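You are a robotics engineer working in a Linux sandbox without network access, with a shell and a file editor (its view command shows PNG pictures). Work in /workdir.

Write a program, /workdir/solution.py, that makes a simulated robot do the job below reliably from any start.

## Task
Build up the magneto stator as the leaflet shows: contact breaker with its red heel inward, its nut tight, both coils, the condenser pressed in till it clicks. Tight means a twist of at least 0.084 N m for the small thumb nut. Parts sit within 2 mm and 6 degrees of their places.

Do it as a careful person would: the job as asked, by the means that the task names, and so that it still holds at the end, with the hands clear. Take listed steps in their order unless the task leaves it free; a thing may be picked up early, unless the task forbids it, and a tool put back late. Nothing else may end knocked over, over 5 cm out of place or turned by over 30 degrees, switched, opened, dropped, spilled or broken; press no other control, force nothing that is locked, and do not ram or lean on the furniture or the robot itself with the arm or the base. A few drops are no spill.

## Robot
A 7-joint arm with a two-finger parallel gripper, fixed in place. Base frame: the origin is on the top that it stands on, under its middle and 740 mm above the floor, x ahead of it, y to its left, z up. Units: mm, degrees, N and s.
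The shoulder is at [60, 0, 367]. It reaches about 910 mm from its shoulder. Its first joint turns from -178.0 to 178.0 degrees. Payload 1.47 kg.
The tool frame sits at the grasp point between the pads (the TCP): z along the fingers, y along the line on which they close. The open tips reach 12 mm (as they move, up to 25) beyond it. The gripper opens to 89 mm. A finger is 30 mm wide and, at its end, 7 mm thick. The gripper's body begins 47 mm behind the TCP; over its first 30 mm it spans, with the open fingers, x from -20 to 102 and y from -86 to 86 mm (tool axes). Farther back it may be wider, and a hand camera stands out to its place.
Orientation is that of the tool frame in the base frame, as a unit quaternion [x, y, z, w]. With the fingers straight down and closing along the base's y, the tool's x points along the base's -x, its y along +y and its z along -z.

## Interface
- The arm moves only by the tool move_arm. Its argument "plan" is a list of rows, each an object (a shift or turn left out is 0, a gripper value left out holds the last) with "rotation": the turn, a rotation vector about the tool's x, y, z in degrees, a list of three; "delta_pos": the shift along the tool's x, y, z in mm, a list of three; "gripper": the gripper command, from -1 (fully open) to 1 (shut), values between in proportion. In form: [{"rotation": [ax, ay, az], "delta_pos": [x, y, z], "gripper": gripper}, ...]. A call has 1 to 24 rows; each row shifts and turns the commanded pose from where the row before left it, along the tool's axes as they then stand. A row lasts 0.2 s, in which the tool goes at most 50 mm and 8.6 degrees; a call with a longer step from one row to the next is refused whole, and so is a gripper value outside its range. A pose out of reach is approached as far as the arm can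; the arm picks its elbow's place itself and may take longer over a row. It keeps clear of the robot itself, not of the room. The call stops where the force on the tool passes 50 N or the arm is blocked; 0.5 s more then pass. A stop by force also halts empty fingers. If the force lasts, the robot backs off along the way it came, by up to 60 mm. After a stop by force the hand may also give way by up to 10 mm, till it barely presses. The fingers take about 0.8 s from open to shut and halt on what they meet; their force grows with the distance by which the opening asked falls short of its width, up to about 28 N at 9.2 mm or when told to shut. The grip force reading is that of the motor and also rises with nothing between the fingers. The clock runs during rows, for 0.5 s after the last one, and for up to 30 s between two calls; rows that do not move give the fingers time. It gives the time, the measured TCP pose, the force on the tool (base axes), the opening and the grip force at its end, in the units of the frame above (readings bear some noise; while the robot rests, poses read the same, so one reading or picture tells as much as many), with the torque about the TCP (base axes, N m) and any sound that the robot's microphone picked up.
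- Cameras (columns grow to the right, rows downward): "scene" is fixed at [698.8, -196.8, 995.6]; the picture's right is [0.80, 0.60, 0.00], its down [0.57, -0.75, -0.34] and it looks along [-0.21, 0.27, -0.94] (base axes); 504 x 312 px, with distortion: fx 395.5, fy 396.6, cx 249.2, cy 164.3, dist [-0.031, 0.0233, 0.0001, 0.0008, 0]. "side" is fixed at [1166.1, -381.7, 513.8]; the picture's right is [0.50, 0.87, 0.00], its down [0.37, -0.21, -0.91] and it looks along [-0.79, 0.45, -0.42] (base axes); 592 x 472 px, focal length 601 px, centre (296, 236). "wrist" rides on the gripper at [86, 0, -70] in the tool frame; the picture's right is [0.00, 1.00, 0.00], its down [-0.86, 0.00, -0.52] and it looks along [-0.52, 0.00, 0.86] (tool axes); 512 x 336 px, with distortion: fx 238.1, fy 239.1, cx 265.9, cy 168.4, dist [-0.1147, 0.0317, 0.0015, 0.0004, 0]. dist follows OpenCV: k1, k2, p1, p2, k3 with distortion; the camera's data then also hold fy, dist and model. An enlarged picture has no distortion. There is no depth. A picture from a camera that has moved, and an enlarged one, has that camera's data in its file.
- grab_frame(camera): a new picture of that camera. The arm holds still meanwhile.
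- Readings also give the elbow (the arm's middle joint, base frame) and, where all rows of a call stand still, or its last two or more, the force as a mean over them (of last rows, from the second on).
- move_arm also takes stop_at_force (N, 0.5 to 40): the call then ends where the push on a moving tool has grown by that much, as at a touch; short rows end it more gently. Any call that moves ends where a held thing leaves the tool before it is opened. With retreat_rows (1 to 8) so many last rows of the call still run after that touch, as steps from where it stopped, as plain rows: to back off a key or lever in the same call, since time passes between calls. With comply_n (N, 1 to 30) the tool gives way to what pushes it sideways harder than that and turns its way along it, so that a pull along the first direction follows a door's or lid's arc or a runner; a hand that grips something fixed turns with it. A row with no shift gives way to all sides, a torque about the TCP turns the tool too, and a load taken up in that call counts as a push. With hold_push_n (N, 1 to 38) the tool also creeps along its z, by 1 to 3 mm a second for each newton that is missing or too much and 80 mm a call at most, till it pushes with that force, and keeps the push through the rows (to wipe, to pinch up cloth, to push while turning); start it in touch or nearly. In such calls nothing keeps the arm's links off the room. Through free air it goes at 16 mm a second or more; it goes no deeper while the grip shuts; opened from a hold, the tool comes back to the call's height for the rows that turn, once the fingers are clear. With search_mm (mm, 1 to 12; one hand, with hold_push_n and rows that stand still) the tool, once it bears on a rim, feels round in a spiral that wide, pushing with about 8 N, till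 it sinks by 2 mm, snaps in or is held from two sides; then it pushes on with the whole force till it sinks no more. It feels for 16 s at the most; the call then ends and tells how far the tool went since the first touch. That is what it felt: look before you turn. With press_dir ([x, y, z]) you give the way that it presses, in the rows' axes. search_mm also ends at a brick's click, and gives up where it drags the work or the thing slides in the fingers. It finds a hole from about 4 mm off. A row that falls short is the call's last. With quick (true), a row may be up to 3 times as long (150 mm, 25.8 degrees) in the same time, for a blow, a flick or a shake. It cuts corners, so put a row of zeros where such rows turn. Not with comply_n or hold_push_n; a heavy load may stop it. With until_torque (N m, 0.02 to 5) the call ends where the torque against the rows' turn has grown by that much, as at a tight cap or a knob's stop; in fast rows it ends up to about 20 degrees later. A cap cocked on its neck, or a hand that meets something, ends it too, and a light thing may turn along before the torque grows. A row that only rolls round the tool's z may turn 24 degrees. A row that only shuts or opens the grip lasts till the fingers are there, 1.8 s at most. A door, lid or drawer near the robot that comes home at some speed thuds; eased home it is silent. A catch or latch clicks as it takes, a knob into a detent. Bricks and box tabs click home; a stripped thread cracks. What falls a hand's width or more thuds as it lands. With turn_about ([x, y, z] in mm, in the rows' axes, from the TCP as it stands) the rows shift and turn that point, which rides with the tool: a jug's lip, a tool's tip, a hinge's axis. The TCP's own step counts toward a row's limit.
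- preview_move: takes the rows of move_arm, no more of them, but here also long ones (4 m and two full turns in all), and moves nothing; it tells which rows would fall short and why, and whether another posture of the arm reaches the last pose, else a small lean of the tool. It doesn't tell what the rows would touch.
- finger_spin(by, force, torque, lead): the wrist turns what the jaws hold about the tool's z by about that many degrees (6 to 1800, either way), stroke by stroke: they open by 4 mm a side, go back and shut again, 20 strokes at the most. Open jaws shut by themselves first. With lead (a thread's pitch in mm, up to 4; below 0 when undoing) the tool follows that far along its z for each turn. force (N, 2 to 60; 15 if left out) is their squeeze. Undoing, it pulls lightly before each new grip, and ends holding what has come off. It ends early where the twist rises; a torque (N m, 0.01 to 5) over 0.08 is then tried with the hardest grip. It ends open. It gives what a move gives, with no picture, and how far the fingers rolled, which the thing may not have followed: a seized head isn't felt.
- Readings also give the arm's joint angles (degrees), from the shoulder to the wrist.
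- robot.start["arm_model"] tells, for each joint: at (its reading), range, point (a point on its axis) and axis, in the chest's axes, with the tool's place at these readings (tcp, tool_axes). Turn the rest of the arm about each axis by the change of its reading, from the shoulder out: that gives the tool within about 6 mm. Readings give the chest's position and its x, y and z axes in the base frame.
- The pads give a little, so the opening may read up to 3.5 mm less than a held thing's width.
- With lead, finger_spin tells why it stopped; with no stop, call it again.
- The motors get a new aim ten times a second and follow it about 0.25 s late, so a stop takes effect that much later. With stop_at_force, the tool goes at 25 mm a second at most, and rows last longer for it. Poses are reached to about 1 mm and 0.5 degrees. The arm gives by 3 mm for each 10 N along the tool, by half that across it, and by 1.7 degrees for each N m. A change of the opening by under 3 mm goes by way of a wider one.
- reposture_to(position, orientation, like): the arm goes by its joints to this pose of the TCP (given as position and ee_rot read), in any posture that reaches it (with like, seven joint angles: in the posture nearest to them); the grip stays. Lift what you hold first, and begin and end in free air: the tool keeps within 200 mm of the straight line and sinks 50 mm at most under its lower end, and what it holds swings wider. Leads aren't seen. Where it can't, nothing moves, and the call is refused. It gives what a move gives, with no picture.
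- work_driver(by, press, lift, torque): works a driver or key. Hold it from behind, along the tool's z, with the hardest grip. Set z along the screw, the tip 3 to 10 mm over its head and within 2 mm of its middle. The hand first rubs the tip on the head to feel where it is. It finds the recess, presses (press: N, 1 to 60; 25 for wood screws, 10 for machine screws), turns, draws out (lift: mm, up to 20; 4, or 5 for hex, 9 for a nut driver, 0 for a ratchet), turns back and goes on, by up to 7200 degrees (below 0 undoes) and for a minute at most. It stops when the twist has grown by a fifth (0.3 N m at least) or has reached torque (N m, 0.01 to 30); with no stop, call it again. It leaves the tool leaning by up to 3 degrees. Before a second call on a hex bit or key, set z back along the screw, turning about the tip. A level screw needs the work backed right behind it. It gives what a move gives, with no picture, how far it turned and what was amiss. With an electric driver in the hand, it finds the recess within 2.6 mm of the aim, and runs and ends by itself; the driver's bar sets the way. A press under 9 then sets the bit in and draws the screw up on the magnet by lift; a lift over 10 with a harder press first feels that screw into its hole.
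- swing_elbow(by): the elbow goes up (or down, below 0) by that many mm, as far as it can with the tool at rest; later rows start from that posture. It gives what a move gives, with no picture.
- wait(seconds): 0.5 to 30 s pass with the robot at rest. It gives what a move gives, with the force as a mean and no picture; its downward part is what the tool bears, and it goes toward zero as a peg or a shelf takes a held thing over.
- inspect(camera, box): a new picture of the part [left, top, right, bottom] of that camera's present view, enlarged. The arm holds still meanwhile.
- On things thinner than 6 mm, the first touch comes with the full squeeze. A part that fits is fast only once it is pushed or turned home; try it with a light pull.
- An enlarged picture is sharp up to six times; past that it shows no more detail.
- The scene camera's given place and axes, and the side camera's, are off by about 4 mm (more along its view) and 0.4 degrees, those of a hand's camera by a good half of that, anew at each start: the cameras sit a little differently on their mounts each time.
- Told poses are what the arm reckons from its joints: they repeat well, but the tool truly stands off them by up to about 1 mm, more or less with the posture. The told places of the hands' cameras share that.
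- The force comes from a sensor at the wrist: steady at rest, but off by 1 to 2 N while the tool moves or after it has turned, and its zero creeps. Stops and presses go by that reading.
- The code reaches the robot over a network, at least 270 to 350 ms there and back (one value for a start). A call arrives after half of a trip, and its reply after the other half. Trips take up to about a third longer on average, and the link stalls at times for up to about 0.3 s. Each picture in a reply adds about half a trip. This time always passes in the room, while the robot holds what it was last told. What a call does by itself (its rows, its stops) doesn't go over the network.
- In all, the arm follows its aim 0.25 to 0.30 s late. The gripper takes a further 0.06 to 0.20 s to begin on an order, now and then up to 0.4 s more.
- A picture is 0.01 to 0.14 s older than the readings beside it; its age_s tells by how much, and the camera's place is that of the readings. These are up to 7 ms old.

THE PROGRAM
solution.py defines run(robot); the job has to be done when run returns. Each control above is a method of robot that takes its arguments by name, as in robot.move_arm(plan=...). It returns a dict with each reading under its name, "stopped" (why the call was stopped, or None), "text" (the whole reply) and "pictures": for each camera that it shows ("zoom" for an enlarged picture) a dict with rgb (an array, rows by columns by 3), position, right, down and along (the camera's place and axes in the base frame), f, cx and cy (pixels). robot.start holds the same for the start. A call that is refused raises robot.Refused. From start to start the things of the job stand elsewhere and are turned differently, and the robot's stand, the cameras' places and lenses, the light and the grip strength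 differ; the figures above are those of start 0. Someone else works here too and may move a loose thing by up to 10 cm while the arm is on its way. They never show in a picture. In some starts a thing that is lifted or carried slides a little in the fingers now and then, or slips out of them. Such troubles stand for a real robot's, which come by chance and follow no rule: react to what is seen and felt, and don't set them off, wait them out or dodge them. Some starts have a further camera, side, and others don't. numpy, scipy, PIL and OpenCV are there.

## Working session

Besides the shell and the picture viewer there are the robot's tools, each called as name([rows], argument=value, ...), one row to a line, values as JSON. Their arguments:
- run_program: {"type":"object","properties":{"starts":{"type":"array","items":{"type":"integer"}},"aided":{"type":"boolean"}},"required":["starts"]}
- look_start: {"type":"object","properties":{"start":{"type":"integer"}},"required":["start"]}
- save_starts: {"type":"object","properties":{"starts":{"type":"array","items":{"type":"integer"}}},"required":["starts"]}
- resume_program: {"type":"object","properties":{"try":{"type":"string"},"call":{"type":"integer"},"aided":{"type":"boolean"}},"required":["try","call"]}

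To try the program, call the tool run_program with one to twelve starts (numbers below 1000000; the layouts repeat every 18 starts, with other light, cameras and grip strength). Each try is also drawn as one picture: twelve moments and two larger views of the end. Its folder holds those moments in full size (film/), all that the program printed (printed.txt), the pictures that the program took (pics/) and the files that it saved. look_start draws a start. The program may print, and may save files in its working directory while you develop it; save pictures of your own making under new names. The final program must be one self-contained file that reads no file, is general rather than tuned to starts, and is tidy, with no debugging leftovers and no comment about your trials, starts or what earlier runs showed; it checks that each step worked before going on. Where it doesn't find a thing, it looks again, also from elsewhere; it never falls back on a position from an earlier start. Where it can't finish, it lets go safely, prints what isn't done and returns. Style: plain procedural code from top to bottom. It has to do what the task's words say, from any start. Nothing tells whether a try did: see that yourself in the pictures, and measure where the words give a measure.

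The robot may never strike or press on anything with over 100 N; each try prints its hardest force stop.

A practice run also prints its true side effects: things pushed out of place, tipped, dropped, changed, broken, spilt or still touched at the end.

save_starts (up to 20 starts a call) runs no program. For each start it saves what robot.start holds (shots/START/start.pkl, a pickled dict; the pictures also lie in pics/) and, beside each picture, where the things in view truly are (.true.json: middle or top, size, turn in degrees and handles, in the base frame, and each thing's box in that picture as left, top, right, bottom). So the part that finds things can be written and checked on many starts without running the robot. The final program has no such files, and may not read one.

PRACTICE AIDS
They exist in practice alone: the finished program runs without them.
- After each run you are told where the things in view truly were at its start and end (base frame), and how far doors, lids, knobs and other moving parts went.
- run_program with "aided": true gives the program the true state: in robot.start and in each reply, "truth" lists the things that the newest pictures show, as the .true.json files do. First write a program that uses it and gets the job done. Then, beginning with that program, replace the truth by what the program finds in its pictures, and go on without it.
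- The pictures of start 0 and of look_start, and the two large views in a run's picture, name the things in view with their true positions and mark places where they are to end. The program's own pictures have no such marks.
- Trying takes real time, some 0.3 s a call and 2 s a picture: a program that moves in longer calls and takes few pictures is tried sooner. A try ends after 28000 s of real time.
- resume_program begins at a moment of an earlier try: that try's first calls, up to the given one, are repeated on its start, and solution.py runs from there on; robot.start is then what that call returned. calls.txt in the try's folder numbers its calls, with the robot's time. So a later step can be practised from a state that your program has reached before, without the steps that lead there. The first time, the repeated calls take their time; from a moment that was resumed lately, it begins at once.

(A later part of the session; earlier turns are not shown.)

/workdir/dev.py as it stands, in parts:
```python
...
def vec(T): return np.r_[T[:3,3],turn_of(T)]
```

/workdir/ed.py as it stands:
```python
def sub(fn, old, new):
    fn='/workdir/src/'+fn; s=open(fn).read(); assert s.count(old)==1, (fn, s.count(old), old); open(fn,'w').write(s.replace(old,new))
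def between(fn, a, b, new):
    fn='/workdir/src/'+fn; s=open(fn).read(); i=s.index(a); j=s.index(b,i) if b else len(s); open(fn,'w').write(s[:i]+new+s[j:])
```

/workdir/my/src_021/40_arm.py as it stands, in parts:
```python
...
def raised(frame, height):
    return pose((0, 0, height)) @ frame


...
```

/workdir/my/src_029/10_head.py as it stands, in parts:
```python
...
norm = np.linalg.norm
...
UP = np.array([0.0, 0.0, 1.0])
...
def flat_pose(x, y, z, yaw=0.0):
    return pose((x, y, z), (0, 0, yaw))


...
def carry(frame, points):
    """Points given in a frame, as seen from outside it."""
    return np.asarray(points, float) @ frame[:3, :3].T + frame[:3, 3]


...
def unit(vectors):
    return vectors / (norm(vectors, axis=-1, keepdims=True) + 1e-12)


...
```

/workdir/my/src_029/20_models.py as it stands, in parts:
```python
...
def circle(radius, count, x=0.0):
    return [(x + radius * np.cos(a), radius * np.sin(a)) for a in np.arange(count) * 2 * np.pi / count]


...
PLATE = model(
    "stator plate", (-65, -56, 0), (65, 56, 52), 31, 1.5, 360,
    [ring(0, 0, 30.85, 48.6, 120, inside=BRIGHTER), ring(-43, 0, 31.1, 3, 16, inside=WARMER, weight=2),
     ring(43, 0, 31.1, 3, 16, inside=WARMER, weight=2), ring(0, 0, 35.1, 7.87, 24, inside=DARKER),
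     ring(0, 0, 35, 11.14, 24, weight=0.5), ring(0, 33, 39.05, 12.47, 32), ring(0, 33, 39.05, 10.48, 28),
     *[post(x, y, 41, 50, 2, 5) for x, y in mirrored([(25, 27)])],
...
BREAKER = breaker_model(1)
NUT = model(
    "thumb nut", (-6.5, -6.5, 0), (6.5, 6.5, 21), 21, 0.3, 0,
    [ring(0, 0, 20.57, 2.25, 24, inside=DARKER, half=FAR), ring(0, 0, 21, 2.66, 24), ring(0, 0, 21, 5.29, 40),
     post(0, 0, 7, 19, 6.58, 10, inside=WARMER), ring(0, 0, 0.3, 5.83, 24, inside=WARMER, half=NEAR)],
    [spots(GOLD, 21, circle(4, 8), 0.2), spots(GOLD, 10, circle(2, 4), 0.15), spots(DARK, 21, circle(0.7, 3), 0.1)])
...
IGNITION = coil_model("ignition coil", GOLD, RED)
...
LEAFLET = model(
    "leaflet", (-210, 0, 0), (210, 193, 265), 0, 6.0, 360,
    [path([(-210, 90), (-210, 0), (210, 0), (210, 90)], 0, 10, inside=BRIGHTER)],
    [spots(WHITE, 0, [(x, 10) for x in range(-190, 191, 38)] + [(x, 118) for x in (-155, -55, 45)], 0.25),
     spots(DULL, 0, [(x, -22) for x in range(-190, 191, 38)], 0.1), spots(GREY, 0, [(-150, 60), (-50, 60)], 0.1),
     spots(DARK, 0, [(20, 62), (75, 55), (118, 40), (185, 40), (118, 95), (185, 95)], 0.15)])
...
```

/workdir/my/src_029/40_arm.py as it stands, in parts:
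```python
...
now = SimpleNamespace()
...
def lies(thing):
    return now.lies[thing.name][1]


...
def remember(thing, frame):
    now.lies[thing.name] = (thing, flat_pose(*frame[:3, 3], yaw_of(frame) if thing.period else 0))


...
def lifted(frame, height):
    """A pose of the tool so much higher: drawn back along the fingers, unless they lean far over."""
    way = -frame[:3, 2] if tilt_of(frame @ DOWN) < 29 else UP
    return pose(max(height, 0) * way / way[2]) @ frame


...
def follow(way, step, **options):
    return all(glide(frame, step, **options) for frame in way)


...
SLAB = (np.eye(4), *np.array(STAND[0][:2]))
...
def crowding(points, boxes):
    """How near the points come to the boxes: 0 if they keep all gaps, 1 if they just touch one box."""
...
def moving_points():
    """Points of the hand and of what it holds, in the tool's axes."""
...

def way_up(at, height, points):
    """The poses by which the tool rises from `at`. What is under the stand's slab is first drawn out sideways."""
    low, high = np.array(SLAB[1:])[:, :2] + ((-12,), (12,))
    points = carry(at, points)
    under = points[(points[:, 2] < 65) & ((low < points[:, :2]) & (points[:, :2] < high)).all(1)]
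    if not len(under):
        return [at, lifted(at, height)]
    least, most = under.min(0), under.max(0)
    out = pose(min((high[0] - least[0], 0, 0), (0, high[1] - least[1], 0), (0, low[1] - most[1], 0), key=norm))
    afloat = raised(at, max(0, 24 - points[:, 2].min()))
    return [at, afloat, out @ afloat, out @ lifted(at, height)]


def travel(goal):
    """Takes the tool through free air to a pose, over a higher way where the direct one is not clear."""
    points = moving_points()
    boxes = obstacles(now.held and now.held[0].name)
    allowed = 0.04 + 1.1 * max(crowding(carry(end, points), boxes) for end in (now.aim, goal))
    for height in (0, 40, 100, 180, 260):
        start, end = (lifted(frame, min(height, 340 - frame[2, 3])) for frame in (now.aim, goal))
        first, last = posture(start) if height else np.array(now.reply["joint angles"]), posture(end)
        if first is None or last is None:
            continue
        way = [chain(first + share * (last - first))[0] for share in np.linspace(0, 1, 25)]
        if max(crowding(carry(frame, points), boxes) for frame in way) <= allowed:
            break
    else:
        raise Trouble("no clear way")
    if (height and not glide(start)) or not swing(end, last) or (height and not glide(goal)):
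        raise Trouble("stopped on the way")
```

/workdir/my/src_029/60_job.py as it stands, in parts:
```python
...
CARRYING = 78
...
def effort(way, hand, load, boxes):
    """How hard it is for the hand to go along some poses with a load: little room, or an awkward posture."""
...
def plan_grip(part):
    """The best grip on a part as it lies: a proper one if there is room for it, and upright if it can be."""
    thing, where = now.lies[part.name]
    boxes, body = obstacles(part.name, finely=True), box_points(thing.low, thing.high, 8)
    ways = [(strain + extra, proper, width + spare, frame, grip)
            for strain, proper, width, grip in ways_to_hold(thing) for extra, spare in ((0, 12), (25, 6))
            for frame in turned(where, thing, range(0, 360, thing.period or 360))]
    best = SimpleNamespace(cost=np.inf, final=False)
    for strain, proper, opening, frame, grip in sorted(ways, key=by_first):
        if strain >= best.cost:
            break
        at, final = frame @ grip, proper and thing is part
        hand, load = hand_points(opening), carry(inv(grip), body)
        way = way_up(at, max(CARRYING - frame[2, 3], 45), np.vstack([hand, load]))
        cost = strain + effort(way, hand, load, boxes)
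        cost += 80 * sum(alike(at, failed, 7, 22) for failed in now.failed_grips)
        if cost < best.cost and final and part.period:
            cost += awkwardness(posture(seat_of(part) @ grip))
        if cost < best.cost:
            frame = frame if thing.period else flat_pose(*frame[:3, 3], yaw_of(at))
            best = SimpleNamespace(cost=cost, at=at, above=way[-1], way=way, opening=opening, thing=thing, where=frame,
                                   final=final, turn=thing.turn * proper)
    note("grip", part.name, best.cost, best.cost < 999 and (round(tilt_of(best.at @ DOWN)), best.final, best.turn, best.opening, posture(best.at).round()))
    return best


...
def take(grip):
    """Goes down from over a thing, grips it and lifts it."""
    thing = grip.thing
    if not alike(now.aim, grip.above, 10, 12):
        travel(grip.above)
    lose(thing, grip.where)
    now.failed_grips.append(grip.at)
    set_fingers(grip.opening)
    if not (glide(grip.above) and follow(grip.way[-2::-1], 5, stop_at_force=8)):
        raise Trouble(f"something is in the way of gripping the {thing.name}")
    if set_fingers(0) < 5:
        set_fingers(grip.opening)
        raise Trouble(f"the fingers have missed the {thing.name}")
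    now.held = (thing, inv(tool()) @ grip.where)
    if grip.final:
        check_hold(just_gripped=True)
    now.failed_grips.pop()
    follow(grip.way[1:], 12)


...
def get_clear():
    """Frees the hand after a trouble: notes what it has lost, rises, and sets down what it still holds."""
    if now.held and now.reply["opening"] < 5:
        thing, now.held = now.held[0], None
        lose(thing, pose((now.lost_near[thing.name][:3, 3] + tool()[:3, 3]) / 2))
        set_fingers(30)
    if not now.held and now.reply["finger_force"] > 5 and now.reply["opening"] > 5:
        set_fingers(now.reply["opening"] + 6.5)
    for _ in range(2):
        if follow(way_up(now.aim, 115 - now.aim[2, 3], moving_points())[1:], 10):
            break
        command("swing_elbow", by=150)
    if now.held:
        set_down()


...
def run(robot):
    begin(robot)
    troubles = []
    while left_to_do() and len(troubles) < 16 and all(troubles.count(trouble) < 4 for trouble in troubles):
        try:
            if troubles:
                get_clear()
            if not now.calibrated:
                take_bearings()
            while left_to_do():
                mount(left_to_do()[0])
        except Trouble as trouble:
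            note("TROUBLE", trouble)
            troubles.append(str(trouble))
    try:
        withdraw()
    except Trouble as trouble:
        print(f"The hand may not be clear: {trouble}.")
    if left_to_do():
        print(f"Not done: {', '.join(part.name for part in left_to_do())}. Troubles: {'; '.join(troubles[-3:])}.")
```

```bash
cd /workdir; grep -n -m1 -B16 -A28 "TROUBLE something" runs/030_start2018/dev.txt | cut -c1-260; grep -E "TROUBLE|\] grip ign|stopped|force on|touch" runs/030_start2018/dev.txt | tail -22| cut -c1-220
```

```text
310-  > move_a1 t638 p[422.7, 160.2, 66.6] F[0.0, 0.3, 0.4] Tz0.02 op17.9/28  
311-[v54] on condenser [ 0.08 -0.66 -0.42] 0.12 True
312-  > move_a3 t640 p[422.7, 160.2, 66.5] F[0.0, 0.2, 0.0] Tz0.0 op24.6/0  
313-  > move_a4 t641 p[424.4, 154.0, 111.2] F[0.3, -0.1, 0.0] Tz0.0 op24.6/0  
314-[v55] spot stator plate 6 0.76 [452.55 174.6   -0.44  -0.24   0.04 112.22]
315-[v56] height condenser 0.75 [ 0.09  0.06 -0.13  0.08 -0.67 -0.03] [0.74, 0.75, 0.34]
316-  > move_a3 t644 p[424.3, 154.2, 112.0] F[0.0, 0.1, -0.2] Tz0.0 op60.5/0  
317-[v56] grip ignition coil 4.58 (4, True, 0, 32, array([  74.,   13.,    0.,  165.,   31.,    6., -160.]))
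318-  > repost t646 p[161.5, 259.5, 109.3] F[0.0, 0.1, 0.4] Tz0.02 op60.5/0  
319-  > wait t648 p[162.1, 259.5, 109.4] F[0.3, 0.0, 0.6] Tz0.0 op60.5/0  
320-[v57] spot ignition coil 25 0.84 [ 154.77  243.93   19.73   -0.11   -0.03 -157.23]
321-[v58] spot ignition coil 3 0.86 [ 154.72  244.11   19.88   -0.22    0.02 -157.18]
322-[v58] grip ignition coil 4.42 (4, True, 0, 32, array([  74.,   13.,    0.,  165.,   32.,    6., -161.]))
323-  > move_a3 t651 p[162.1, 259.5, 109.4] F[0.3, -0.1, 0.6] Tz-0.01 op31.6/0  
324-  > move_a1 t652 p[160.4, 260.1, 109.0] F[0.4, -0.1, 0.5] Tz0.0 op31.6/0  
325-  > move_a11 t655 p[157.3, 258.6, 65.0] F[-0.5, 0.0, 1.1] Tz0.0 op31.6/0 stopped in row 11: the force on the tool changed by as much as was asked; the commanded pose now lies on the row's line, as far along as the tool got 
326:[v58] TROUBLE something is in the way of gripping the ignition coil
327-  > move_a6 t657 p[160.8, 259.8, 115.3] F[-0.2, 0.0, -0.1] Tz0.0 op31.6/0  
328-[v60] TRUTH []
329-  > move_a3 t660 p[160.6, 259.8, 115.0] F[-0.2, 0.0, 0.0] Tz-0.01 op60.5/0  
330-  > repost t664 p[161.2, 261.1, 219.7] F[-0.8, 0.1, -0.9] Tz-0.01 op60.5/0  
331-  > wait t665 p[161.2, 261.2, 219.7] F[-0.6, 0.0, -1.0] Tz-0.01 op60.5/0  
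332-[v62] sighting wrist 0 0.74 0.76 [ 152.32  239.31   10.     -0.     -0.   -155.  ]
333-  > repost t671 p[161.8, 261.3, 124.7] F[-0.6, 0.1, -0.8] Tz-0.01 op60.5/0  
334-  > wait t672 p[161.8, 261.3, 124.8] F[-0.6, 0.2, -0.8] Tz-0.01 op60.5/0  
335-  > repost t676 p[161.5, 261.0, 125.0] F[-0.6, 0.4, -0.9] Tz-0.01 op60.5/0  
336-  > wait t678 p[161.6, 261.0, 125.1] F[-0.6, 0.2, -0.8] Tz-0.01 op60.5/0  
337-  > repost t682 p[161.5, 260.9, 124.9] F[-0.3, -0.1, -0.2] Tz-0.01 op60.5/0  
338-  > wait t683 p[161.6, 260.9, 124.9] F[-0.4, 0.0, -0.2] Tz-0.01 op60.5/0  
339-[v65] identify ignition coil [(0, 0.88), (0, 0.53), (0, 0.88), (0, 0.53), (1, 0.44), (1, 0.44), (1, 0.44), (1, 0.44), (2, 0.55), (2, 0.55), (2, 0.55), (2, 0.55)]
340-[v65] examine ignition coil 0 0.88 [ 154.41  243.66   19.95   -0.     -0.   -157.04]
341-[v66] spot stator plate 120 0.22 [460.86 189.76  -0.46  -0.01  -0.01 113.49]
342-[v66] grip ignition coil 10.47 (4, True, 0, 32, array([ 74.,  13.,   0., 165.,  32.,   6.,  19.]))
343-  > move_a1 t689 p[161.2, 260.2, 165.3] F[-0.2, -0.3, -0.2] Tz0.01 op60.5/0  
344-  > repost t693 p[162.4, 261.0, 150.0] F[-0.6, 0.1, -0.9] Tz0.0 op60.5/0  
345-  > wait t694 p[162.4, 261.0, 150.0] F[-0.8, 0.2, -0.9] Tz0.0 op60.5/0  
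346-  > move_a2 t696 p[160.1, 259.4, 109.5] F[-1.1, 0.1, -1.0] Tz-0.01 op60.5/0  
347-  > move_a3 t698 p[159.9, 259.6, 109.7] F[-0.9, 0.2, -0.9] Tz-0.01 op31.6/0  
348-  > move_a1 t699 p[159.9, 259.6, 109.7] F[-0.8, 0.2, -0.9] Tz0.0 op31.6/0  
349-  > move_a11 t702 p[157.1, 259.0, 65.0] F[-0.4, -0.2, 1.0] Tz-0.01 op31.6/0 stopped in row 11: the force on the tool changed by as much as was asked; the commanded pose now lies on the row's line, as far along as the tool got 
350-[v66] TROUBLE something is in the way of gripping the ignition coil
351-  > move_a6 t704 p[160.4, 260.1, 114.6] F[0.1, 0.0, -0.1] Tz0.01 op31.6/0  
352-[v68] TRUTH []
353-  > move_a3 t707 p[160.4, 260.3, 114.5] F[0.0, -0.1, -0.1] Tz0.0 op60.5/0  
354-  > repost t709 p[161.3, 260.9, 220.3] F[0.3, -0.2, 0.1] Tz0.0 op60.5/0  
  > move_a2 t141 p[478.0, 193.3, 82.8] F[-0.4, 0.2, 0.1] Tz0.01 op12.9/28 stopped in row 2: the force on the tool changed by as much as was asked; the commanded pose now lies on the row's line, as far along as the tool g
  > move_a24 t332 p[477.5, 194.4, 78.3] F[0.6, 0.2, 0.1] Tz-0.09 op12.9/28 stopped in row 16: the torque grew by the amount asked; the commanded pose is now the measured one 
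  > move_a24 t341 p[478.0, 194.2, 78.0] F[0.1, 0.5, -0.1] Tz-0.05 op12.9/28 stopped in row 3: the torque grew by the amount asked; the commanded pose is now the measured one 
  > move_a24 t371 p[477.8, 194.3, 78.7] F[0.0, -0.1, 0.2] Tz-0.04 op12.9/28 stopped in row 20: the torque grew by the amount asked; the commanded pose is now the measured one 
  > move_a24 t479 p[478.3, 194.1, 79.6] F[-0.1, 0.1, 0.4] Tz-0.03 op12.9/28 stopped in row 3: the torque grew by the amount asked; the commanded pose is now the measured one 
  > move_a24 t521 p[478.5, 194.3, 78.4] F[-0.3, 0.1, 0.1] Tz-0.08 op12.9/28 stopped in row 4: the torque grew by the amount asked; the commanded pose is now the measured one 
[v56] grip ignition coil 4.58 (4, True, 0, 32, array([  74.,   13.,    0.,  165.,   31.,    6., -160.]))
[v58] grip ignition coil 4.42 (4, True, 0, 32, array([  74.,   13.,    0.,  165.,   32.,    6., -161.]))
  > move_a11 t655 p[157.3, 258.6, 65.0] F[-0.5, 0.0, 1.1] Tz0.0 op31.6/0 stopped in row 11: the force on the tool changed by as much as was asked; the commanded pose now lies on the row's line, as far along as the tool g
[v58] TROUBLE something is in the way of gripping the ignition coil
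[v66] grip ignition coil 10.47 (4, True, 0, 32, array([ 74.,  13.,   0., 165.,  32.,   6.,  19.]))
  > move_a11 t702 p[157.1, 259.0, 65.0] F[-0.4, -0.2, 1.0] Tz-0.01 op31.6/0 stopped in row 11: the force on the tool changed by as much as was asked; the commanded pose now lies on the row's line, as far along as the too
[v66] TROUBLE something is in the way of gripping the ignition coil
[v74] grip ignition coil 48.42 (16, True, 0, 32, array([ 72.,  14.,   0., 159., -38.,  21.,  87.]))
  > move_a12 t746 p[150.1, 263.3, 59.8] F[0.0, -0.5, 1.9] Tz0.0 op31.6/1 stopped in row 12: the force on the tool changed by as much as was asked; the commanded pose now lies on the row's line, as far along as the tool g
[v74] TROUBLE something is in the way of gripping the ignition coil
[v82] grip ignition coil 49.13 (19, True, 0, 32, array([ 67.,  17.,   0., 152.,   8.,  30.,  36.]))
  > move_a12 t791 p[160.0, 265.6, 62.5] F[0.1, -0.5, 1.9] Tz-0.01 op31.6/1 stopped in row 12: the force on the tool changed by as much as was asked; the commanded pose now lies on the row's line, as far along as the tool
[v82] TROUBLE something is in the way of gripping the ignition coil
```

View /workdir/runs/030_start2018/film.png

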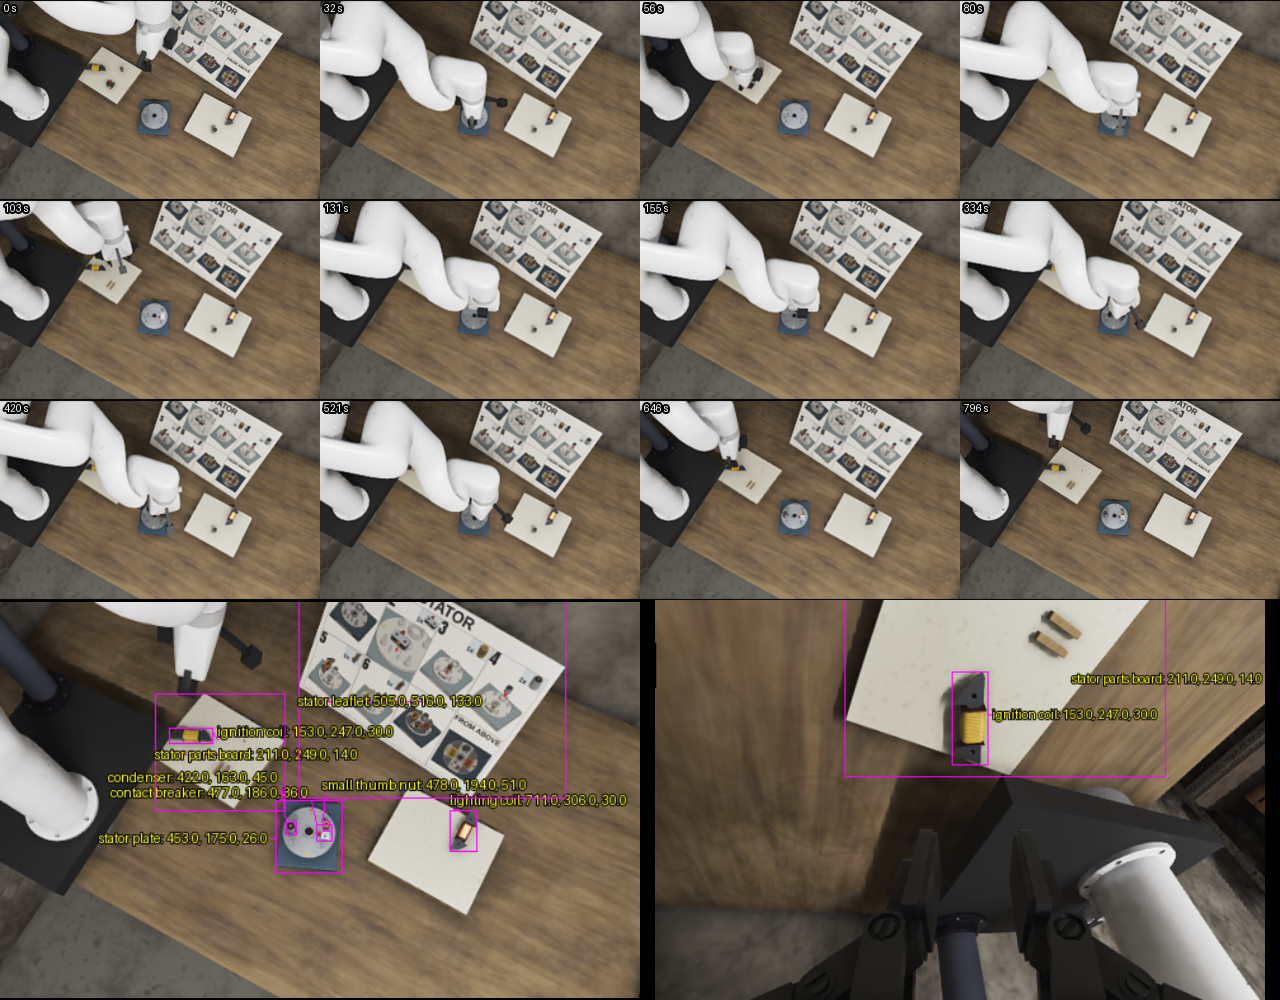

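```bash
cd /workdir; cat res.sh; cat src/98_resume.py; cat t18.py; cat dev.py; ls runs | grep -E "^02[67]"; cat src/20_models.py | sed -n 1,262p
```

```text
#!/bin/bash
# res.sh N X Y : dev build that resumes with N parts done and the next one lost near X Y
cd /workdir; (cat src/[1-8]*.py src/90_dev.py src/98_resume.py; echo "PRESET = [($1, ($2, $3))]") > solution.py; python3 -m py_compile solution.py

_run2, _bearings = run, take_bearings
def take_bearings():
    if PRESET:
        n, near = PRESET.pop()
        now.placed = {p.name for p in PARTS[:n]}; now.done = set(now.placed); now.clicked = n > 2
        get_clear(); set_fingers(60)
        glide(raised(now.aim, 100)); travel(vantage(400, -200, 340, 0))
        now.lost_near[PARTS[n].name] = flat_pose(*near, 0)
    survey([PLATE, LEAFLET]); travel(vantage(*lies(PLATE)[:2, 3], 340, -120)); calibrate()
def run(robot):
    s = robot.start
    s["arm_model"] = ARM
    s["pictures"] = {c: robot.grab_frame(camera=c)["pictures"][c] for c in ("scene", "wrist")}
    _run2(robot)
ARM = {'at': [-47.88, -10.9, 4.09, 137.68, 1.11, 53.3, 135.59], 'range': [[-175.0, 175.0], [-116.0, 118.0], [-175.0, 175.0], [-3.0, 181.0], [-175.0, 175.0], [-95.0, 178.0], [-175.0, 175.0]], 'point': [[60.0, 0.0, 0.0], [60.0, 0.0, 0.0], [22.9, 41.1, 287.8], [60.1, 5.5, 297.7], [290.0, -218.1, 154.5], [290.0, -218.1, 154.5], [344.2, -271.2, 57.4]], 'axis': [[0.0, 0.0, 1.0], [0.7418, 0.6706, 0.0], [-0.1268, 0.1402, 0.982], [0.6929, 0.7209, -0.0135], [0.5716, -0.5606, -0.5991], [0.7013, 0.7129, 0.002], [0.0001, 0.0026, -1.0]], 'slides': [False, False, False, False, False, False, False], 'tcp': [344.2, -270.8, -92.4], 'tool_axes': [[-1.0, 0.002, -0.0001], [0.002, 1.0, 0.0026], [0.0001, 0.0026, -1.0]]}
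from t10 import *
import dev
from show import load,getview
dev.note=lambda *a:print(*a)
now.lies,now.placed,now.holders,now.failed_grips,now.held={},set(),{},[],None
now.reply={'joint angles':[0]*7,'opening':60}; remember(PLATE,flat_pose(453,218,0,8)); remember(LEAFLET,flat_pose(520,430,0,-10)); now.boards=[flat_pose(245,239,0,17),flat_pose(690,257,0,5)]
D=load('025_start55'); V=[getview(D,i) for i in (101,102,103)]
for v in V: v.blocks.append(SLAB)
q,rest,T=identify(V,IGNITION,flat_pose(131,136,0)); print(q,vec(T))
for part,ri,at in ((IGNITION,0,flat_pose(141,21,0,-17.8)),(IGNITION,0,flat_pose(135,90,0,80)),(IGNITION,0,flat_pose(140,90,0,45)),(NUT,1,flat_pose(125,100,0,30)),(NUT,1,flat_pose(140,0,0,90)),(BREAKER,0,flat_pose(130,60,0,30)),(BREAKER,0,flat_pose(20,225,0,30)),(IGNITION,0,flat_pose(192,192,20,157))):
    now.lies[part.name]=(part.rests[ri],at); t=time.process_time(); g=plan_grip(part); print('   ',g.cost<999 and [f[:3,3].round() for f in g.way],'t %.1f'%(time.process_time()-t)); del now.lies[part.name]
now.lies[IGNITION.name]=(IGNITION,T); g=plan_grip(IGNITION); print(vec(inv(T)@g.at))
for f in g.way:
    print([(k,round(c,2)) for k,b in enumerate(obstacles(IGNITION.name,True)) if (c:=crowding(carry(f,hand_points(g.opening)),[b]))>0],[(k,round(c,2)) for k,b in enumerate(obstacles(IGNITION.name,True)) if (c:=crowding(carry(f@inv(g.at)@T,box_points(IGNITION.low,IGNITION.high,8)),[b]))>0])
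import glob,pickle,time,cv2,numpy as np
from truth import *
for f in sorted(glob.glob('/workdir/src/[1-8]*.py')): exec(compile(open(f).read(),f,'exec'))
np.set_printoptions(precision=2,suppress=True,linewidth=170)
NAMES={'stator plate':PLATE,'contact breaker':BREAKER,'small thumb nut':NUT,'condenser':CONDENSER,'ignition coil':IGNITION,'lighting coil':LIGHTING}
def true_pose(t):
    n=t['name']; c=t['centre']; z=t['foot_top_z'][0]
    if 'coil' in n: return flat_pose(c[0],c[1],z,t['yaw']+90)@flat_pose(0,3,0)
    if n=='contact breaker': return flat_pose(c[0],c[1],z,t['yaw'])@flat_pose(0,-4,0)
    return flat_pose(c[0],c[1],z,t['yaw'])
def draw(view,items,k=1,txt=''):
    im=cv2.resize(np.clip(view.rgb,0,255).astype(np.uint8)[...,::-1].copy(),None,fx=k,fy=k,interpolation=cv2.INTER_CUBIC)
    for thing,T in items:
        p,t=placed_edges(view,facing_camera(view,thing.all_edges,T),T); s=in_sight(view,p); f=slice(None)
        for u,ok in zip((project(view,p[f])+.5)*k-.5,s[f]):
            if abs(u).max()<5000: cv2.circle(im,tuple(int(v) for v in np.round(u*8)),6,(0,255,0) if ok else (0,0,255),-1,cv2.LINE_AA,3)
    cv2.putText(im,txt,(3,14),0,.45,(255,0,255),1); return im
def sheet(ims,cols,name='my/a.png'):
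    h=max(i.shape[0] for i in ims); w=max(i.shape[1] for i in ims); o=[]
    for i in ims: z=np.zeros((h,w,3),np.uint8); z[:i.shape[0],:i.shape[1]]=i; o.append(z)
    while len(o)%cols: o.append(0*o[0])
    cv2.imwrite(name,np.vstack([np.hstack(o[i:i+cols]) for i in range(0,len(o),cols)]))
def vec(T): return np.r_[T[:3,3],turn_of(T)]
026_start55
027_start55

# ---------------------------------------------------------------- models of the things

BLUE, GOLD, RED, GREY, DARK, WHITE, DULL = range(7)
NEAR, FAR = 1, -1
ANY, BRIGHTER, DARKER = (0, 0, 0), (0.7, 0.6, 0.3), (-0.58, -0.58, -0.58)
WARMER, COOLER, REDDER = (0.7, 0.1, -0.8), (-0.7, -0.1, 0.8), (0.8, -0.5, -0.3)


def edge(points, tangents, inside=ANY, weight=1.0, bulge=0.0, half=0, face=0):
    """Edge samples. Outlines run anticlockwise, and `inside` tells how the colour differs within.

    A sample with a bulge lies on a round thing's axis and stands for its silhouette.
    With `half`, an outline counts only on the side NEAR to the camera, or FAR from it.
    With `face`, it lies on the end that looks along x (1) or against it (-1), and counts only from there.
    """
    tangents = unit(np.asarray(tangents, float))
    looks = np.tile([bulge, weight, *inside], (len(points), 1))
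    return np.hstack([points, tangents, looks, half * np.cross(tangents, UP) + (face, 0, 0)])


def ring(x, y, z, radius, count, **look):
    angle = (np.arange(count) + 0.5) * 2 * np.pi / count
    c, s = np.cos(angle), np.sin(angle)
    return edge(np.c_[x + radius * c, y + radius * s, z + 0 * c], np.c_[-s, c, 0 * c], **look)


def line(start, end, count, **look):
    start, end = np.array(start, float), np.array(end, float)
    share = (np.arange(count)[:, None] + 0.5) / count
    return edge(start + share * (end - start), np.tile(end - start, (count, 1)), **look)


def path(corners, z, spacing, **look):
    return np.vstack([line((*a, z), (*b, z), max(1, round(norm(np.subtract(b, a)) / spacing)), **look)
                      for a, b in zip(corners, corners[1:])])


def rectangle(half_x, half_y, z, spacing, corner, **look):
    corners = []
    for quarter, (x, y) in enumerate(((1, 1), (-1, 1), (-1, -1), (1, -1))):
        for angle in np.radians(90 * quarter + np.linspace(0, 90, 1 + round(1.6 * corner / spacing + 0.6))):
            corners.append((x * (half_x - corner) + corner * np.cos(angle),
                            y * (half_y - corner) + corner * np.sin(angle)))
    return path(corners + corners[:1], z, spacing, **look)


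def post(x, y, low, high, radius, count, **look):
    return np.vstack([line((x, y, low), (x, y, high), count, bulge=radius, **look),
                      line((x, y, high), (x, y, low), count, bulge=radius, **look)])


def barrel(start, end, z, radius, **look):
    """The two flanks of a round piece that lies along x."""
    return np.vstack([line((a, 0, z), (b, 0, z), round(end - start), bulge=radius, **look)
                      for a, b in ((start, end), (end, start))])


def hoop(x, y, z, radius, count, span=360, **look):
    """An upright ring round a line along x, or the `span` of it at the top."""
    sense = look.get("face") or 1
    angle = sense * np.radians(span) * ((np.arange(count) + 0.5) / count - 0.5)
    c, s = np.cos(angle), np.sin(angle)
    return edge(np.c_[x + 0 * c, y - radius * s, z + radius * c], sense * np.c_[0 * c, -c, -s], **look)


def spots(colour, z, places, share, face=0):
    """Places of one colour, which together have that share in a match."""
    return np.array([(x, y, z, colour, share / len(places), face, 0, 0) for x, y in places], float)


def circle(radius, count, x=0.0):
    return [(x + radius * np.cos(a), radius * np.sin(a)) for a in np.arange(count) * 2 * np.pi / count]


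def mirrored(places):
    return [(sx * x, sy * y) for x, y in places for sx in (-1, 1) for sy in (-1, 1)]


def model(name, low, high, top, grain, period, edges, paint, rough=()):
    """`top` is the height of the main face, `grain` the search step, `period` the turn after which
    the thing looks the same (0 if round). Rough edges serve for the search but not for the fit."""
    return SimpleNamespace(name=name, low=np.array(low, float), high=np.array(high, float), top=top, grain=grain,
                           period=period, edges=np.vstack(edges), all_edges=np.vstack([*edges, *rough]),
                           paint=np.vstack(paint))


HEEL = [(-0.7, 9), (-3, 15.9), (-5.9, 15.9), (-8.2, 9)]


def breaker_model(side):
    """The heel points along y. It lies towards -x with the right side up (1), and towards +x upside down (-1)."""
    heel = [(side * x, y) for x, y in HEEL]
    return model(
        "contact breaker", (-15, -8.5, 0), (15, 16, 10), 10, 0.6, 360,
        [rectangle(14.95, 7.46, 10, 1.2, 3), rectangle(14.95, 7.46, 0, 1.2, 3, half=NEAR, weight=0.7),
         ring(-9 * side, 0, 10, 2.25, 20, inside=DARKER), ring(8 * side, 0, 10, 2.45, 20, inside=DARKER),
         path(heel, 9.55, 1.5)],
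        [spots(RED, 9.5, [(side * x, y) for x, y in ((-4.5, 10), (-4.5, 12), (-4.5, 14), (-6, 11), (-3, 11))], 0.3),
         spots(GREY, 10, mirrored([(3, 4), (12, 4)]), 0.1)])


POLE_FACE = [(46 * np.sin(a), 25 - 46 * np.cos(a)) for a in np.radians(np.linspace(26.8, 67.8, 12))]
POLE = [(20, -5.5), *POLE_FACE, (20, 7.8)]


def coil_model(name, colour, other_colour):
    """The holes lie along x, and the straight side faces +y. Top and bottom are alike."""
    edges = [ring(x, 0, 14.5, 2.25, 16, inside=DARKER, weight=1.5) for x in (-27, 27)]
    for outline in (POLE, [(-x, y) for x, y in POLE[::-1]]):
        edges += [path(outline, 14.5, 2), path(outline, 5.5, 3, half=NEAR, weight=0.5)]
    flanges = [line((x, -9, 20.3), (x, 9, 20.3), 8) for x in (-16.4, 16.4)]
    winding = mirrored([(3, 2), (9, 2), (3, 6), (9, 6)])
    paint = [spots(colour, 19.5, winding, 0.3), spots(other_colour, 19.5, winding, -0.2),
             spots(GREY, 14.5, [(-33, 2), (33, 2), (-25, -7), (25, -7)], 0.1)]
    return model(name, (-42.5, -16, 0), (42.5, 10, 20), 14.5, 1.2, 360, edges, paint, flanges)


PLATE = model(
    "stator plate", (-65, -56, 0), (65, 56, 52), 31, 1.5, 360,
    [ring(0, 0, 30.85, 48.6, 120, inside=BRIGHTER), ring(-43, 0, 31.1, 3, 16, inside=WARMER, weight=2),
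     ring(43, 0, 31.1, 3, 16, inside=WARMER, weight=2), ring(0, 0, 35.1, 7.87, 24, inside=DARKER),
     ring(0, 0, 35, 11.14, 24, weight=0.5), ring(0, 33, 39.05, 12.47, 32), ring(0, 33, 39.05, 10.48, 28),
     *[post(x, y, 41, 50, 2, 5) for x, y in mirrored([(25, 27)])],
     rectangle(64.7, 55.75, 15.35, 5, 3, inside=COOLER, weight=0.7)],
    [spots(BLUE, 16, mirrored([(58, 49), (58, 33), (42, 49)]), 0.25), spots(GREY, 31, circle(20, 8), 0.05),
     spots(DARK, 35, circle(3, 4), 0.05), spots(GOLD, 31, circle(1, 3, -43), 0.08),
     spots(RED, 31, circle(1, 3, 43), 0.08)])
# The plate's base, disc, boss, socket and pins as solids: low corner, high corner, rounding, the gap to keep.
PLATE.solids = [((-65, -56, 0), (65, 56, 15.4), 0, 2), ((0, 0, 0), (0, 0, 31), 48.6, 2),
                ((0, 0, 0), (0, 0, 35), 11.2, 2), ((0, 33, 0), (0, 33, 39), 12.5, 3),
                *[((x, y, 0), (x, y, 50), 2.5, 4) for x, y in mirrored([(25, 27)]) + [(-9, -31), (8, -31)]]]
BREAKER = breaker_model(1)
NUT = model(
    "thumb nut", (-6.5, -6.5, 0), (6.5, 6.5, 21), 21, 0.3, 0,
    [ring(0, 0, 20.57, 2.25, 24, inside=DARKER, half=FAR), ring(0, 0, 21, 2.66, 24), ring(0, 0, 21, 5.29, 40),
     post(0, 0, 7, 19, 6.58, 10, inside=WARMER), ring(0, 0, 0.3, 5.83, 24, inside=WARMER, half=NEAR)],
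    [spots(GOLD, 21, circle(4, 8), 0.2), spots(GOLD, 10, circle(2, 4), 0.15), spots(DARK, 21, circle(0.7, 3), 0.1)])
CONDENSER = model(
    "condenser", (-9, -9, 0), (9, 9, 28), 25.6, 0.4, 0,
    [ring(0, 0, 25.62, 7.55, 48, inside=DARKER, half=FAR), ring(0, 0, 24.95, 7.55, 48, inside=DARKER, half=NEAR),
     ring(0, 0, 27.56, 2.45, 24, inside=WARMER, half=FAR), ring(0, 0, 25.62, 2.45, 24, inside=WARMER, half=NEAR),
     ring(0, 0, 24.95, 8.45, 32, weight=0.5, half=NEAR), ring(0, 0, 24.3, 9.05, 40, weight=0.5),
     post(0, 0, 3, 22, 9.05, 12), ring(0, 0, 0.96, 9.05, 32, half=NEAR)],
    [spots(GOLD, 28, circle(0.8, 3), 0.2), spots(DARK, 25.6, circle(5.3, 8), 0.15),
     spots(GREY, 25.6, circle(6, 8), 0.1)])
IGNITION = coil_model("ignition coil", GOLD, RED)
LIGHTING = coil_model("lighting coil", RED, GOLD)
BOARD = model(
    "board", (-100, -85, 0), (100, 85, 20), 20, 4.0, 180,
    [rectangle(100, 85, 20, 6, 4, inside=BRIGHTER)],
    [spots(WHITE, 20, mirrored([(88, 73), (88, 25), (45, 73), (0, 73), (45, 25)]), 0.3),
     spots(DULL, 20, mirrored([(116, 60), (116, 20), (75, 101), (25, 101)]), 0.25)])


# The leaflet leans back from its lower edge, which runs along x. Only its lower row of pictures is modelled.
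LEAFLET_FACE = pose(turn=(61, 0, 0))
LEAFLET = model(
    "leaflet", (-210, 0, 0), (210, 193, 265), 0, 6.0, 360,
    [path([(-210, 90), (-210, 0), (210, 0), (210, 90)], 0, 10, inside=BRIGHTER)],
    [spots(WHITE, 0, [(x, 10) for x in range(-190, 191, 38)] + [(x, 118) for x in (-155, -55, 45)], 0.25),
     spots(DULL, 0, [(x, -22) for x in range(-190, 191, 38)], 0.1), spots(GREY, 0, [(-150, 60), (-50, 60)], 0.1),
     spots(DARK, 0, [(20, 62), (75, 55), (118, 40), (185, 40), (118, 95), (185, 95)], 0.15)])
for table in (LEAFLET.all_edges[:, :3], LEAFLET.all_edges[:, 3:6], LEAFLET.paint[:, :3]):
    table[:] = carry(LEAFLET_FACE, table)


def fitting(part, seat, width, grip, entry, caught, floor, push):
    """How a part is put on. Its `seat` is given on the plate, whose x points to the orange dot and whose y
    to the socket. The pads hold it `width` apart, with the middle of their tips at `grip`. It meets the plate
    `entry` over its seat and stays on by itself below `caught`. The finger tips keep above `floor`."""
    vars(part).update(seat=seat, width=width, grip=grip, entry=entry, caught=caught, floor=floor, push=push,
                      rests=[part], turn=0)
    return part


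PARTS = (fitting(BREAKER, flat_pose(0, -31, 31), 24, (-2, 4, 2.5), entry=18, caught=11, floor=36, push=10),
         fitting(NUT, flat_pose(8, -31, 41), 13, (0, 0, 13), entry=8, caught=5.8, floor=53.5, push=7),
         fitting(CONDENSER, flat_pose(0, 33, 31), 18, (0, 0, 13), entry=8, caught=4, floor=36, push=14),
         fitting(IGNITION, flat_pose(-25, 0, 32, -90), 20, (0, 0, 6.5), entry=14.5, caught=11, floor=41.5, push=10),
         fitting(LIGHTING, flat_pose(25, 0, 32, 90), 20, (0, 0, 6.5), entry=14.5, caught=11, floor=41.5, push=10))

# The radius of what the breaker and the nut rest on at first: two rails and a peg.
HOLDERS = {BREAKER.name: 22, NUT.name: 2}


# ---------------------------------------------------------------- models of parts that have fallen over

def fallen(part, rest, width, grip, lean, turn):
    """Notes another way that a part may lie, and how it is righted: the pads hold it `width` apart across its y,
    with the middle of their tips at `grip` and the hand leaning towards +x. Then +x is turned up by `turn`."""
    part.rests.append(rest)
    vars(rest).update(width=width, grip=grip, lean=lean, turn=turn)


def coil_on_edge(coil, colour, other_colour, up):
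    """A coil that stands on its straight side (1) or on the tips of its poles (-1)."""
    middle = 13 - 3 * up
    rim = [(length, middle - up * y) for length, y in (POLE_FACE if up > 0 else POLE[-2:])]
    edges = [line((x, end * a[0], a[1]), (x, end * b[0], b[1]), max(1, round(abs(b[0] - a[0]) / 2)))
             for a, b in zip(rim, rim[1:]) for x, end in mirrored([(4.5, 1)])]
    edges += [line((-4.5, end * y, z), (4.5, end * y, z), 6) for y, z in (rim[0], rim[-1]) for end in (-1, 1)]
    edges += [line((-10, y, middle + 10), (10, y, middle + 10), 10) for y in (-16.4, 16.4)]
    edges += [line((x, -14 * np.sign(x), middle + 5.5), (x, 14 * np.sign(x), middle + 5.5), 14, bulge=4, inside=WARMER)
              for x in (-5.5, 5.5)]
    edges += [hoop(4.5 * face, y, middle, 2.25, 8, inside=DARKER, face=face) for face, y in mirrored([(1, 27)])]
    winding = mirrored([(2, 3), (2, 9), (6, 3), (6, 9)])
    paint = [spots(colour, middle + 9.5, winding, 0.3), spots(other_colour, middle + 9.5, winding, -0.2),
             spots(GREY, 22, mirrored([(2, 27)]), 0.1)]
    return model(coil.name, (-10, -42.5, 0), (10, 42.5, 26), 20, 1.2, 180, edges, paint)


def breaker_on_side(roll):
    """A breaker on a narrow side. Its top face looks along x, and it is rolled about x from heel up."""
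    turn = pose(turn=(roll, 0, 0))[:3, [1, 2, 0]]
    body, heel = (np.c_[rim[:, :3] @ turn.T, rim[:, 3:6] @ turn.T]
                  for rim in (rectangle(14.95, 7.46, 0, 1.5, 3), path(HEEL, 0, 1.4)))
    rim = np.vstack([body, heel])
    low, high = rim[:, :3].min(0), rim[:, :3].max(0)
    shift = -np.array([0, (low[1] + high[1]) / 2, low[2]])

    def placed(places):
        return np.reshape(places, (-1, 2)) @ turn[1:, :2].T + shift[1:]

    def outline(samples, x, **look):
        return edge(samples[:, :3] + shift + (x, 0, 0), samples[:, 3:], **look)

    ends = [*placed(HEEL[1:3] * (abs(roll) < 100)), *body[[body[:, 1].argmin(), body[:, 1].argmax()], 1:3] + shift[1:]]
    edges = [line((-4.5, y, z), (4.5, y, z), 7) for y, z in ends]
    for face in (-1, 1):
        edges += [outline(rim[rim[:, 4] < 0.1], 5 * face), outline(body[body[:, 4] < -0.3], 3 * face, weight=0.5),
                  outline(rim[rim[:, 4] >= 0.1], 5 * face, weight=0.5, face=face),
                  *[hoop(5 * face, y, z, 2.3, 10, inside=DARKER, face=face) for y, z in placed([(-9, 0), (8, 0)])]]
    colour, marks = (RED, [(-4.5, 12), (-4.5, 15)]) if abs(roll) < 100 else (GOLD, [(0.3, -8.5), (2.3, -8.5)])
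    paint = [spots(colour, z, [(x, y) for x in (-1.2, 0, 1.2)], 0.15) for y, z in placed(marks)]
    low, high = low + shift - (5, 0, 0), high + shift + (5, 0, 0)
    return model(BREAKER.name, low, high, high[2] - 4, 0.6, 360, edges, paint)


fallen(NUT, model(
    NUT.name, (-10.5, -6.5, 0), (10.5, 6.5, 13), 10, 0.35, 360,
    [barrel(-10, -4, 6.5, 5.83, weight=2), barrel(-3, 9, 6.5, 6.55), hoop(-10.2, 0, 6.5, 5.83, 12, 130),
     hoop(-3.7, 0, 6.5, 6.3, 12, 130), hoop(9.5, 0, 6.5, 6.5, 12, 130), hoop(10.5, 0, 6.5, 2.5, 10, face=1),
     hoop(-10.5, 0, 6.5, 2.5, 10, face=-1)],
    [spots(GOLD, 12, mirrored([(2, 2.5), (7, 2.5)]), 0.3)],
    [line((-2, y, 12.3), (8, y, 12.3), 6) for y in (-3, -1, 1, 3)]), 13, (-3, 0, 0), lean=58, turn=86)
fallen(CONDENSER, model(
    CONDENSER.name, (-13, -9, 0), (15, 9, 18), 14, 0.45, 360,
    [barrel(-11, 11, 9, 9.05), hoop(-12, 0, 9, 9, 16, 130), hoop(11.3, 0, 9, 9, 16, 130),
     hoop(-13, 0, 9, 8.3, 16, face=-1), hoop(12.6, 0, 9, 7.55, 16, 130), hoop(14.5, 0, 9, 2.45, 12, 240, weight=2),
     barrel(12.6, 14.4, 9, 2.45, weight=2)],
    [spots(GREY, 17, mirrored([(3, 3), (9, 3)]), 0.15), spots(GOLD, 10, circle(0.5, 3, 14), 0.15),
     spots(GOLD, 10, circle(0.5, 3, -14.5), -0.1), spots(DARK, 11, [(12.6, -5), (12.6, 5)], 0.1, face=1),
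     spots(GREY, 9, [(-13, -5), (-13, 0), (-13, 5)], 0.1, face=-1)]),
    18, (-4, 0, 0), lean=58, turn=86)
fallen(BREAKER, breaker_model(-1), 24, (-5, 4, 0), lean=58, turn=88)
for on_side in map(breaker_on_side, (0, 90, -90, -156, 138)):
    fallen(BREAKER, on_side, 2 * on_side.high[1], (3, 0, max(0, on_side.high[2] - 20)), lean=25, turn=55)
for way_round in (1, -1):
    fallen(IGNITION, coil_on_edge(IGNITION, GOLD, RED, way_round), 33.5, (20.7, 0, 0), lean=0, turn=62)
    fallen(LIGHTING, coil_on_edge(LIGHTING, RED, GOLD, way_round), 33.5, (20.7, 0, 0), lean=0, turn=62)
```

```bash
cd /workdir; python3 - <<'E'
from ed import sub, between
between('40_arm.py','def way_up(','def travel(','''def way_up(at, height, points, loaded):
    """The poses by which the tool rises from `at`. What is under the stand's slab is first drawn out sideways:
    by the shortest way with a load, and else along the pads, so that they pass by what lies between them."""
    low, high = np.array(SLAB[1:])[:, :2] + ((-12,), (12,))
    points = carry(at, points)
    under = points[(points[:, 2] < 65) & ((low < points[:, :2]) & (points[:, :2] < high)).all(1), :2]
    if not len(under):
        return [at, lifted(at, height)]
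    along = unit(np.cross(at[:3, 1], UP))[:2]
    ways = np.array(circle(1, 4) if loaded else [along, -along]) + 1e-9
    shifts = [way * np.maximum((low - under) / way, (high - under) / way).min(1).max() for way in ways]
    out, afloat = flat_pose(*min(shifts, key=norm), 0), raised(at, max(0, 24 - points[:, 2].min()))
    return [at, afloat, out @ afloat, out @ lifted(at, height)]


''')
sub('60_job.py','''        way = way_up(at, max(CARRYING - frame[2, 3], 45), np.vstack([hand, load]))
        cost = strain + effort(way, hand, load, boxes)
''','''        rise = max(CARRYING - frame[2, 3], 45)
        way_in, way_out = way_up(at, rise, hand, False)[::-1], way_up(at, rise, np.vstack([hand, load]), True)
        cost = strain + effort(way_out, hand, load, boxes) + norm(way_in[1][:2, 3] - at[:2, 3]) / 3
        if cost < best.cost and len(way_out) > 2:
            cost += 75 * crowding(np.vstack([carry(step, hand) for step in way_in[:-1]]), boxes)
''')
sub('60_job.py','''            best = SimpleNamespace(cost=cost, at=at, above=way[-1], way=way, opening=opening, thing=thing, where=frame,
                                   final=final, turn=thing.turn * proper)''','''            best = SimpleNamespace(cost=cost, at=at, above=way_in[0], way_in=way_in, way_out=way_out, opening=opening,
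                                   thing=thing, where=frame, final=final, turn=thing.turn * proper)''')
sub('60_job.py','follow(grip.way[-2::-1], 5,','follow(grip.way_in[1:], 5,')
sub('60_job.py','follow(grip.way[1:], 12)','follow(grip.way_out[1:], 12)')
sub('60_job.py','moving_points())[1:], 10)','moving_points(), now.held)[1:], 10)')
sub('60_job.py','len(troubles) < 16 and all(troubles.count(trouble) < 4','len(troubles) < 24 and all(troubles.count(trouble) < 6')
E
cat ed.py; cat > t18.py <<'E'
from t10 import *
import dev
dev.note=lambda *a:print(*a)
now.lies,now.placed,now.holders,now.failed_grips,now.held={},set(),{},[],None
now.reply={'joint angles':[0]*7,'opening':60}; remember(PLATE,flat_pose(453,218,0,8)); remember(LEAFLET,flat_pose(520,430,0,-10)); now.boards=[flat_pose(245,239,0,17),flat_pose(690,257,0,5)]
for part,ri,at in ((IGNITION,0,flat_pose(154.7,244.1,20,-157)),(IGNITION,0,flat_pose(124,123,0,10)),(IGNITION,0,flat_pose(141,220,0,82)),(IGNITION,0,flat_pose(141,21,0,-17.8)),(IGNITION,0,flat_pose(135,90,0,80)),(IGNITION,0,flat_pose(140,90,0,45)),(IGNITION,0,flat_pose(160,90,0,90)),(NUT,1,flat_pose(125,100,0,30)),(NUT,1,flat_pose(140,0,0,90)),(BREAKER,0,flat_pose(130,60,0,30)),(BREAKER,0,flat_pose(20,225,0,30)),(IGNITION,0,flat_pose(192,192,20,157))):
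    now.lies[part.name]=(part.rests[ri],at); t=time.process_time(); print(vec(at)[[0,1,2,5]],end=' '); g=plan_grip(part); print('   ',g.cost<999 and ([f[:3,3].round().tolist() for f in g.way_in],[f[:3,3].round().tolist() for f in g.way_out[1:]]),'t %.1f'%(time.process_time()-t)); del now.lies[part.name]
E
python3 t18.py 2>&1 | sed 's/\.0\b//g' | cut -c1-230
```

```text
def sub(fn, old, new):
    fn='/workdir/src/'+fn; s=open(fn).read(); assert s.count(old)==1, (fn, s.count(old), old); open(fn,'w').write(s.replace(old,new))
def between(fn, a, b, new):
    fn='/workdir/src/'+fn; s=open(fn).read(); i=s.index(a); j=s.index(b,i) if b else len(s); open(fn,'w').write(s[:i]+new+s[j:])
[ 154.7  244.1   20.  -157. ] grip ignition coil 5.993870320015519 (4, True, 0, 32, array([  74.,   13.,    0.,  165.,   32.,    6., -161.]))
    ([[160, 246, 109], [156, 245, 51]], [[156, 245, 55], [156, 258, 55], [160, 260, 109]]) t 0.1
[124. 123.   0.  10.] grip ignition coil 208.59109379550887 (55, False, 0, np.float64(38), array([  13.,   37.,   15.,  145.,    8.,   52., -169.]))
    ([[179, 130, 105], [179, 130, 50], [149, 124, 50], [149, 124, 27]], [[149, 124, 51], [216, 124, 51], [216, 124, 105]]) t 2.1
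[141. 220.   0.  82.] grip ignition coil inf False
    False t 1.4
[141.   21.    0.  -17.8] grip ignition coil 138.62627337757436 (55, False, 0, np.float64(38), array([ -29.,   36.,   15.,  150.,   -5.,   50., -169.]))
    ([[182, 5, 106], [182, 5, 50], [165, 10, 50], [165, 10, 28]], [[165, 10, 52], [217, 10, 52], [217, 10, 106]]) t 1.8
[135.  90.   0.  80.] grip ignition coil inf False
    False t 1.6
[140.  90.   0.  45.] grip ignition coil 758.4477409346002 (55, False, 0, np.float64(32), array([  27.,   38.,   15.,  141.,  -12.,   58., -169.]))
    ([[185, 131, 106], [185, 131, 50], [161, 107, 50], [161, 107, 28]], [[161, 107, 52], [205, 107, 52], [205, 107, 106]]) t 1.8
[160.  90.   0.  90.] grip ignition coil inf False
    False t 1.5
[125. 100.   0.  30.] grip thumb nut 787.4331301332974 (58, False, 86, 25, array([  21.,   39.,   15.,  142.,   -3.,   57., -169.]))
    ([[182, 133, 106], [182, 133, 50], [141, 109, 50], [141, 109, 28]], [[141, 109, 52], [182, 109, 52], [182, 109, 106]]) t 1.8
[140.   0.   0.  90.] grip thumb nut 189.7237325672466 (55, False, 0, np.float64(33), array([ -21.,   35.,   15.,  151.,  -15.,   51., -168.]))
    ([[175, 0, 107], [175, 0, 50], [152, -0, 50], [152, -0, 29]], [[152, -0, 53], [175, 0, 53], [175, 0, 107]]) t 1.7
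[130.  60.   0.  30.] grip contact breaker 687.4582875627542 (55, False, 0, np.float64(36.5), array([  14.,   37.,   15.,  147.,  -10.,   53., -168.]))
    ([[185, 96, 103], [185, 96, 50], [148, 75, 50], [148, 75, 25]], [[148, 75, 50], [186, 75, 50], [186, 75, 103]]) t 2.6
[ 20. 225.   0.  30.] grip contact breaker 302.85992856013706 (55, False, 0, np.float64(42), array([126.,  45., -15., 122.,   2.,  69., 168.]))
    ([[-6, 270, 107], [-6, 270, 50], [10, 243, 50], [10, 243, 29]], [[10, 243, 53], [10, 270, 53], [10, 270, 107]]) t 2.2
[192. 192.  20. 157.] grip ignition coil 9.187945739836811 (4, True, 0, 32, array([  68.,   12.,    0.,  166.,   69.,    4., -158.]))
    ([[197, 190, 109], [194, 191, 51]], [[197, 190, 109]]) t 0.1
```

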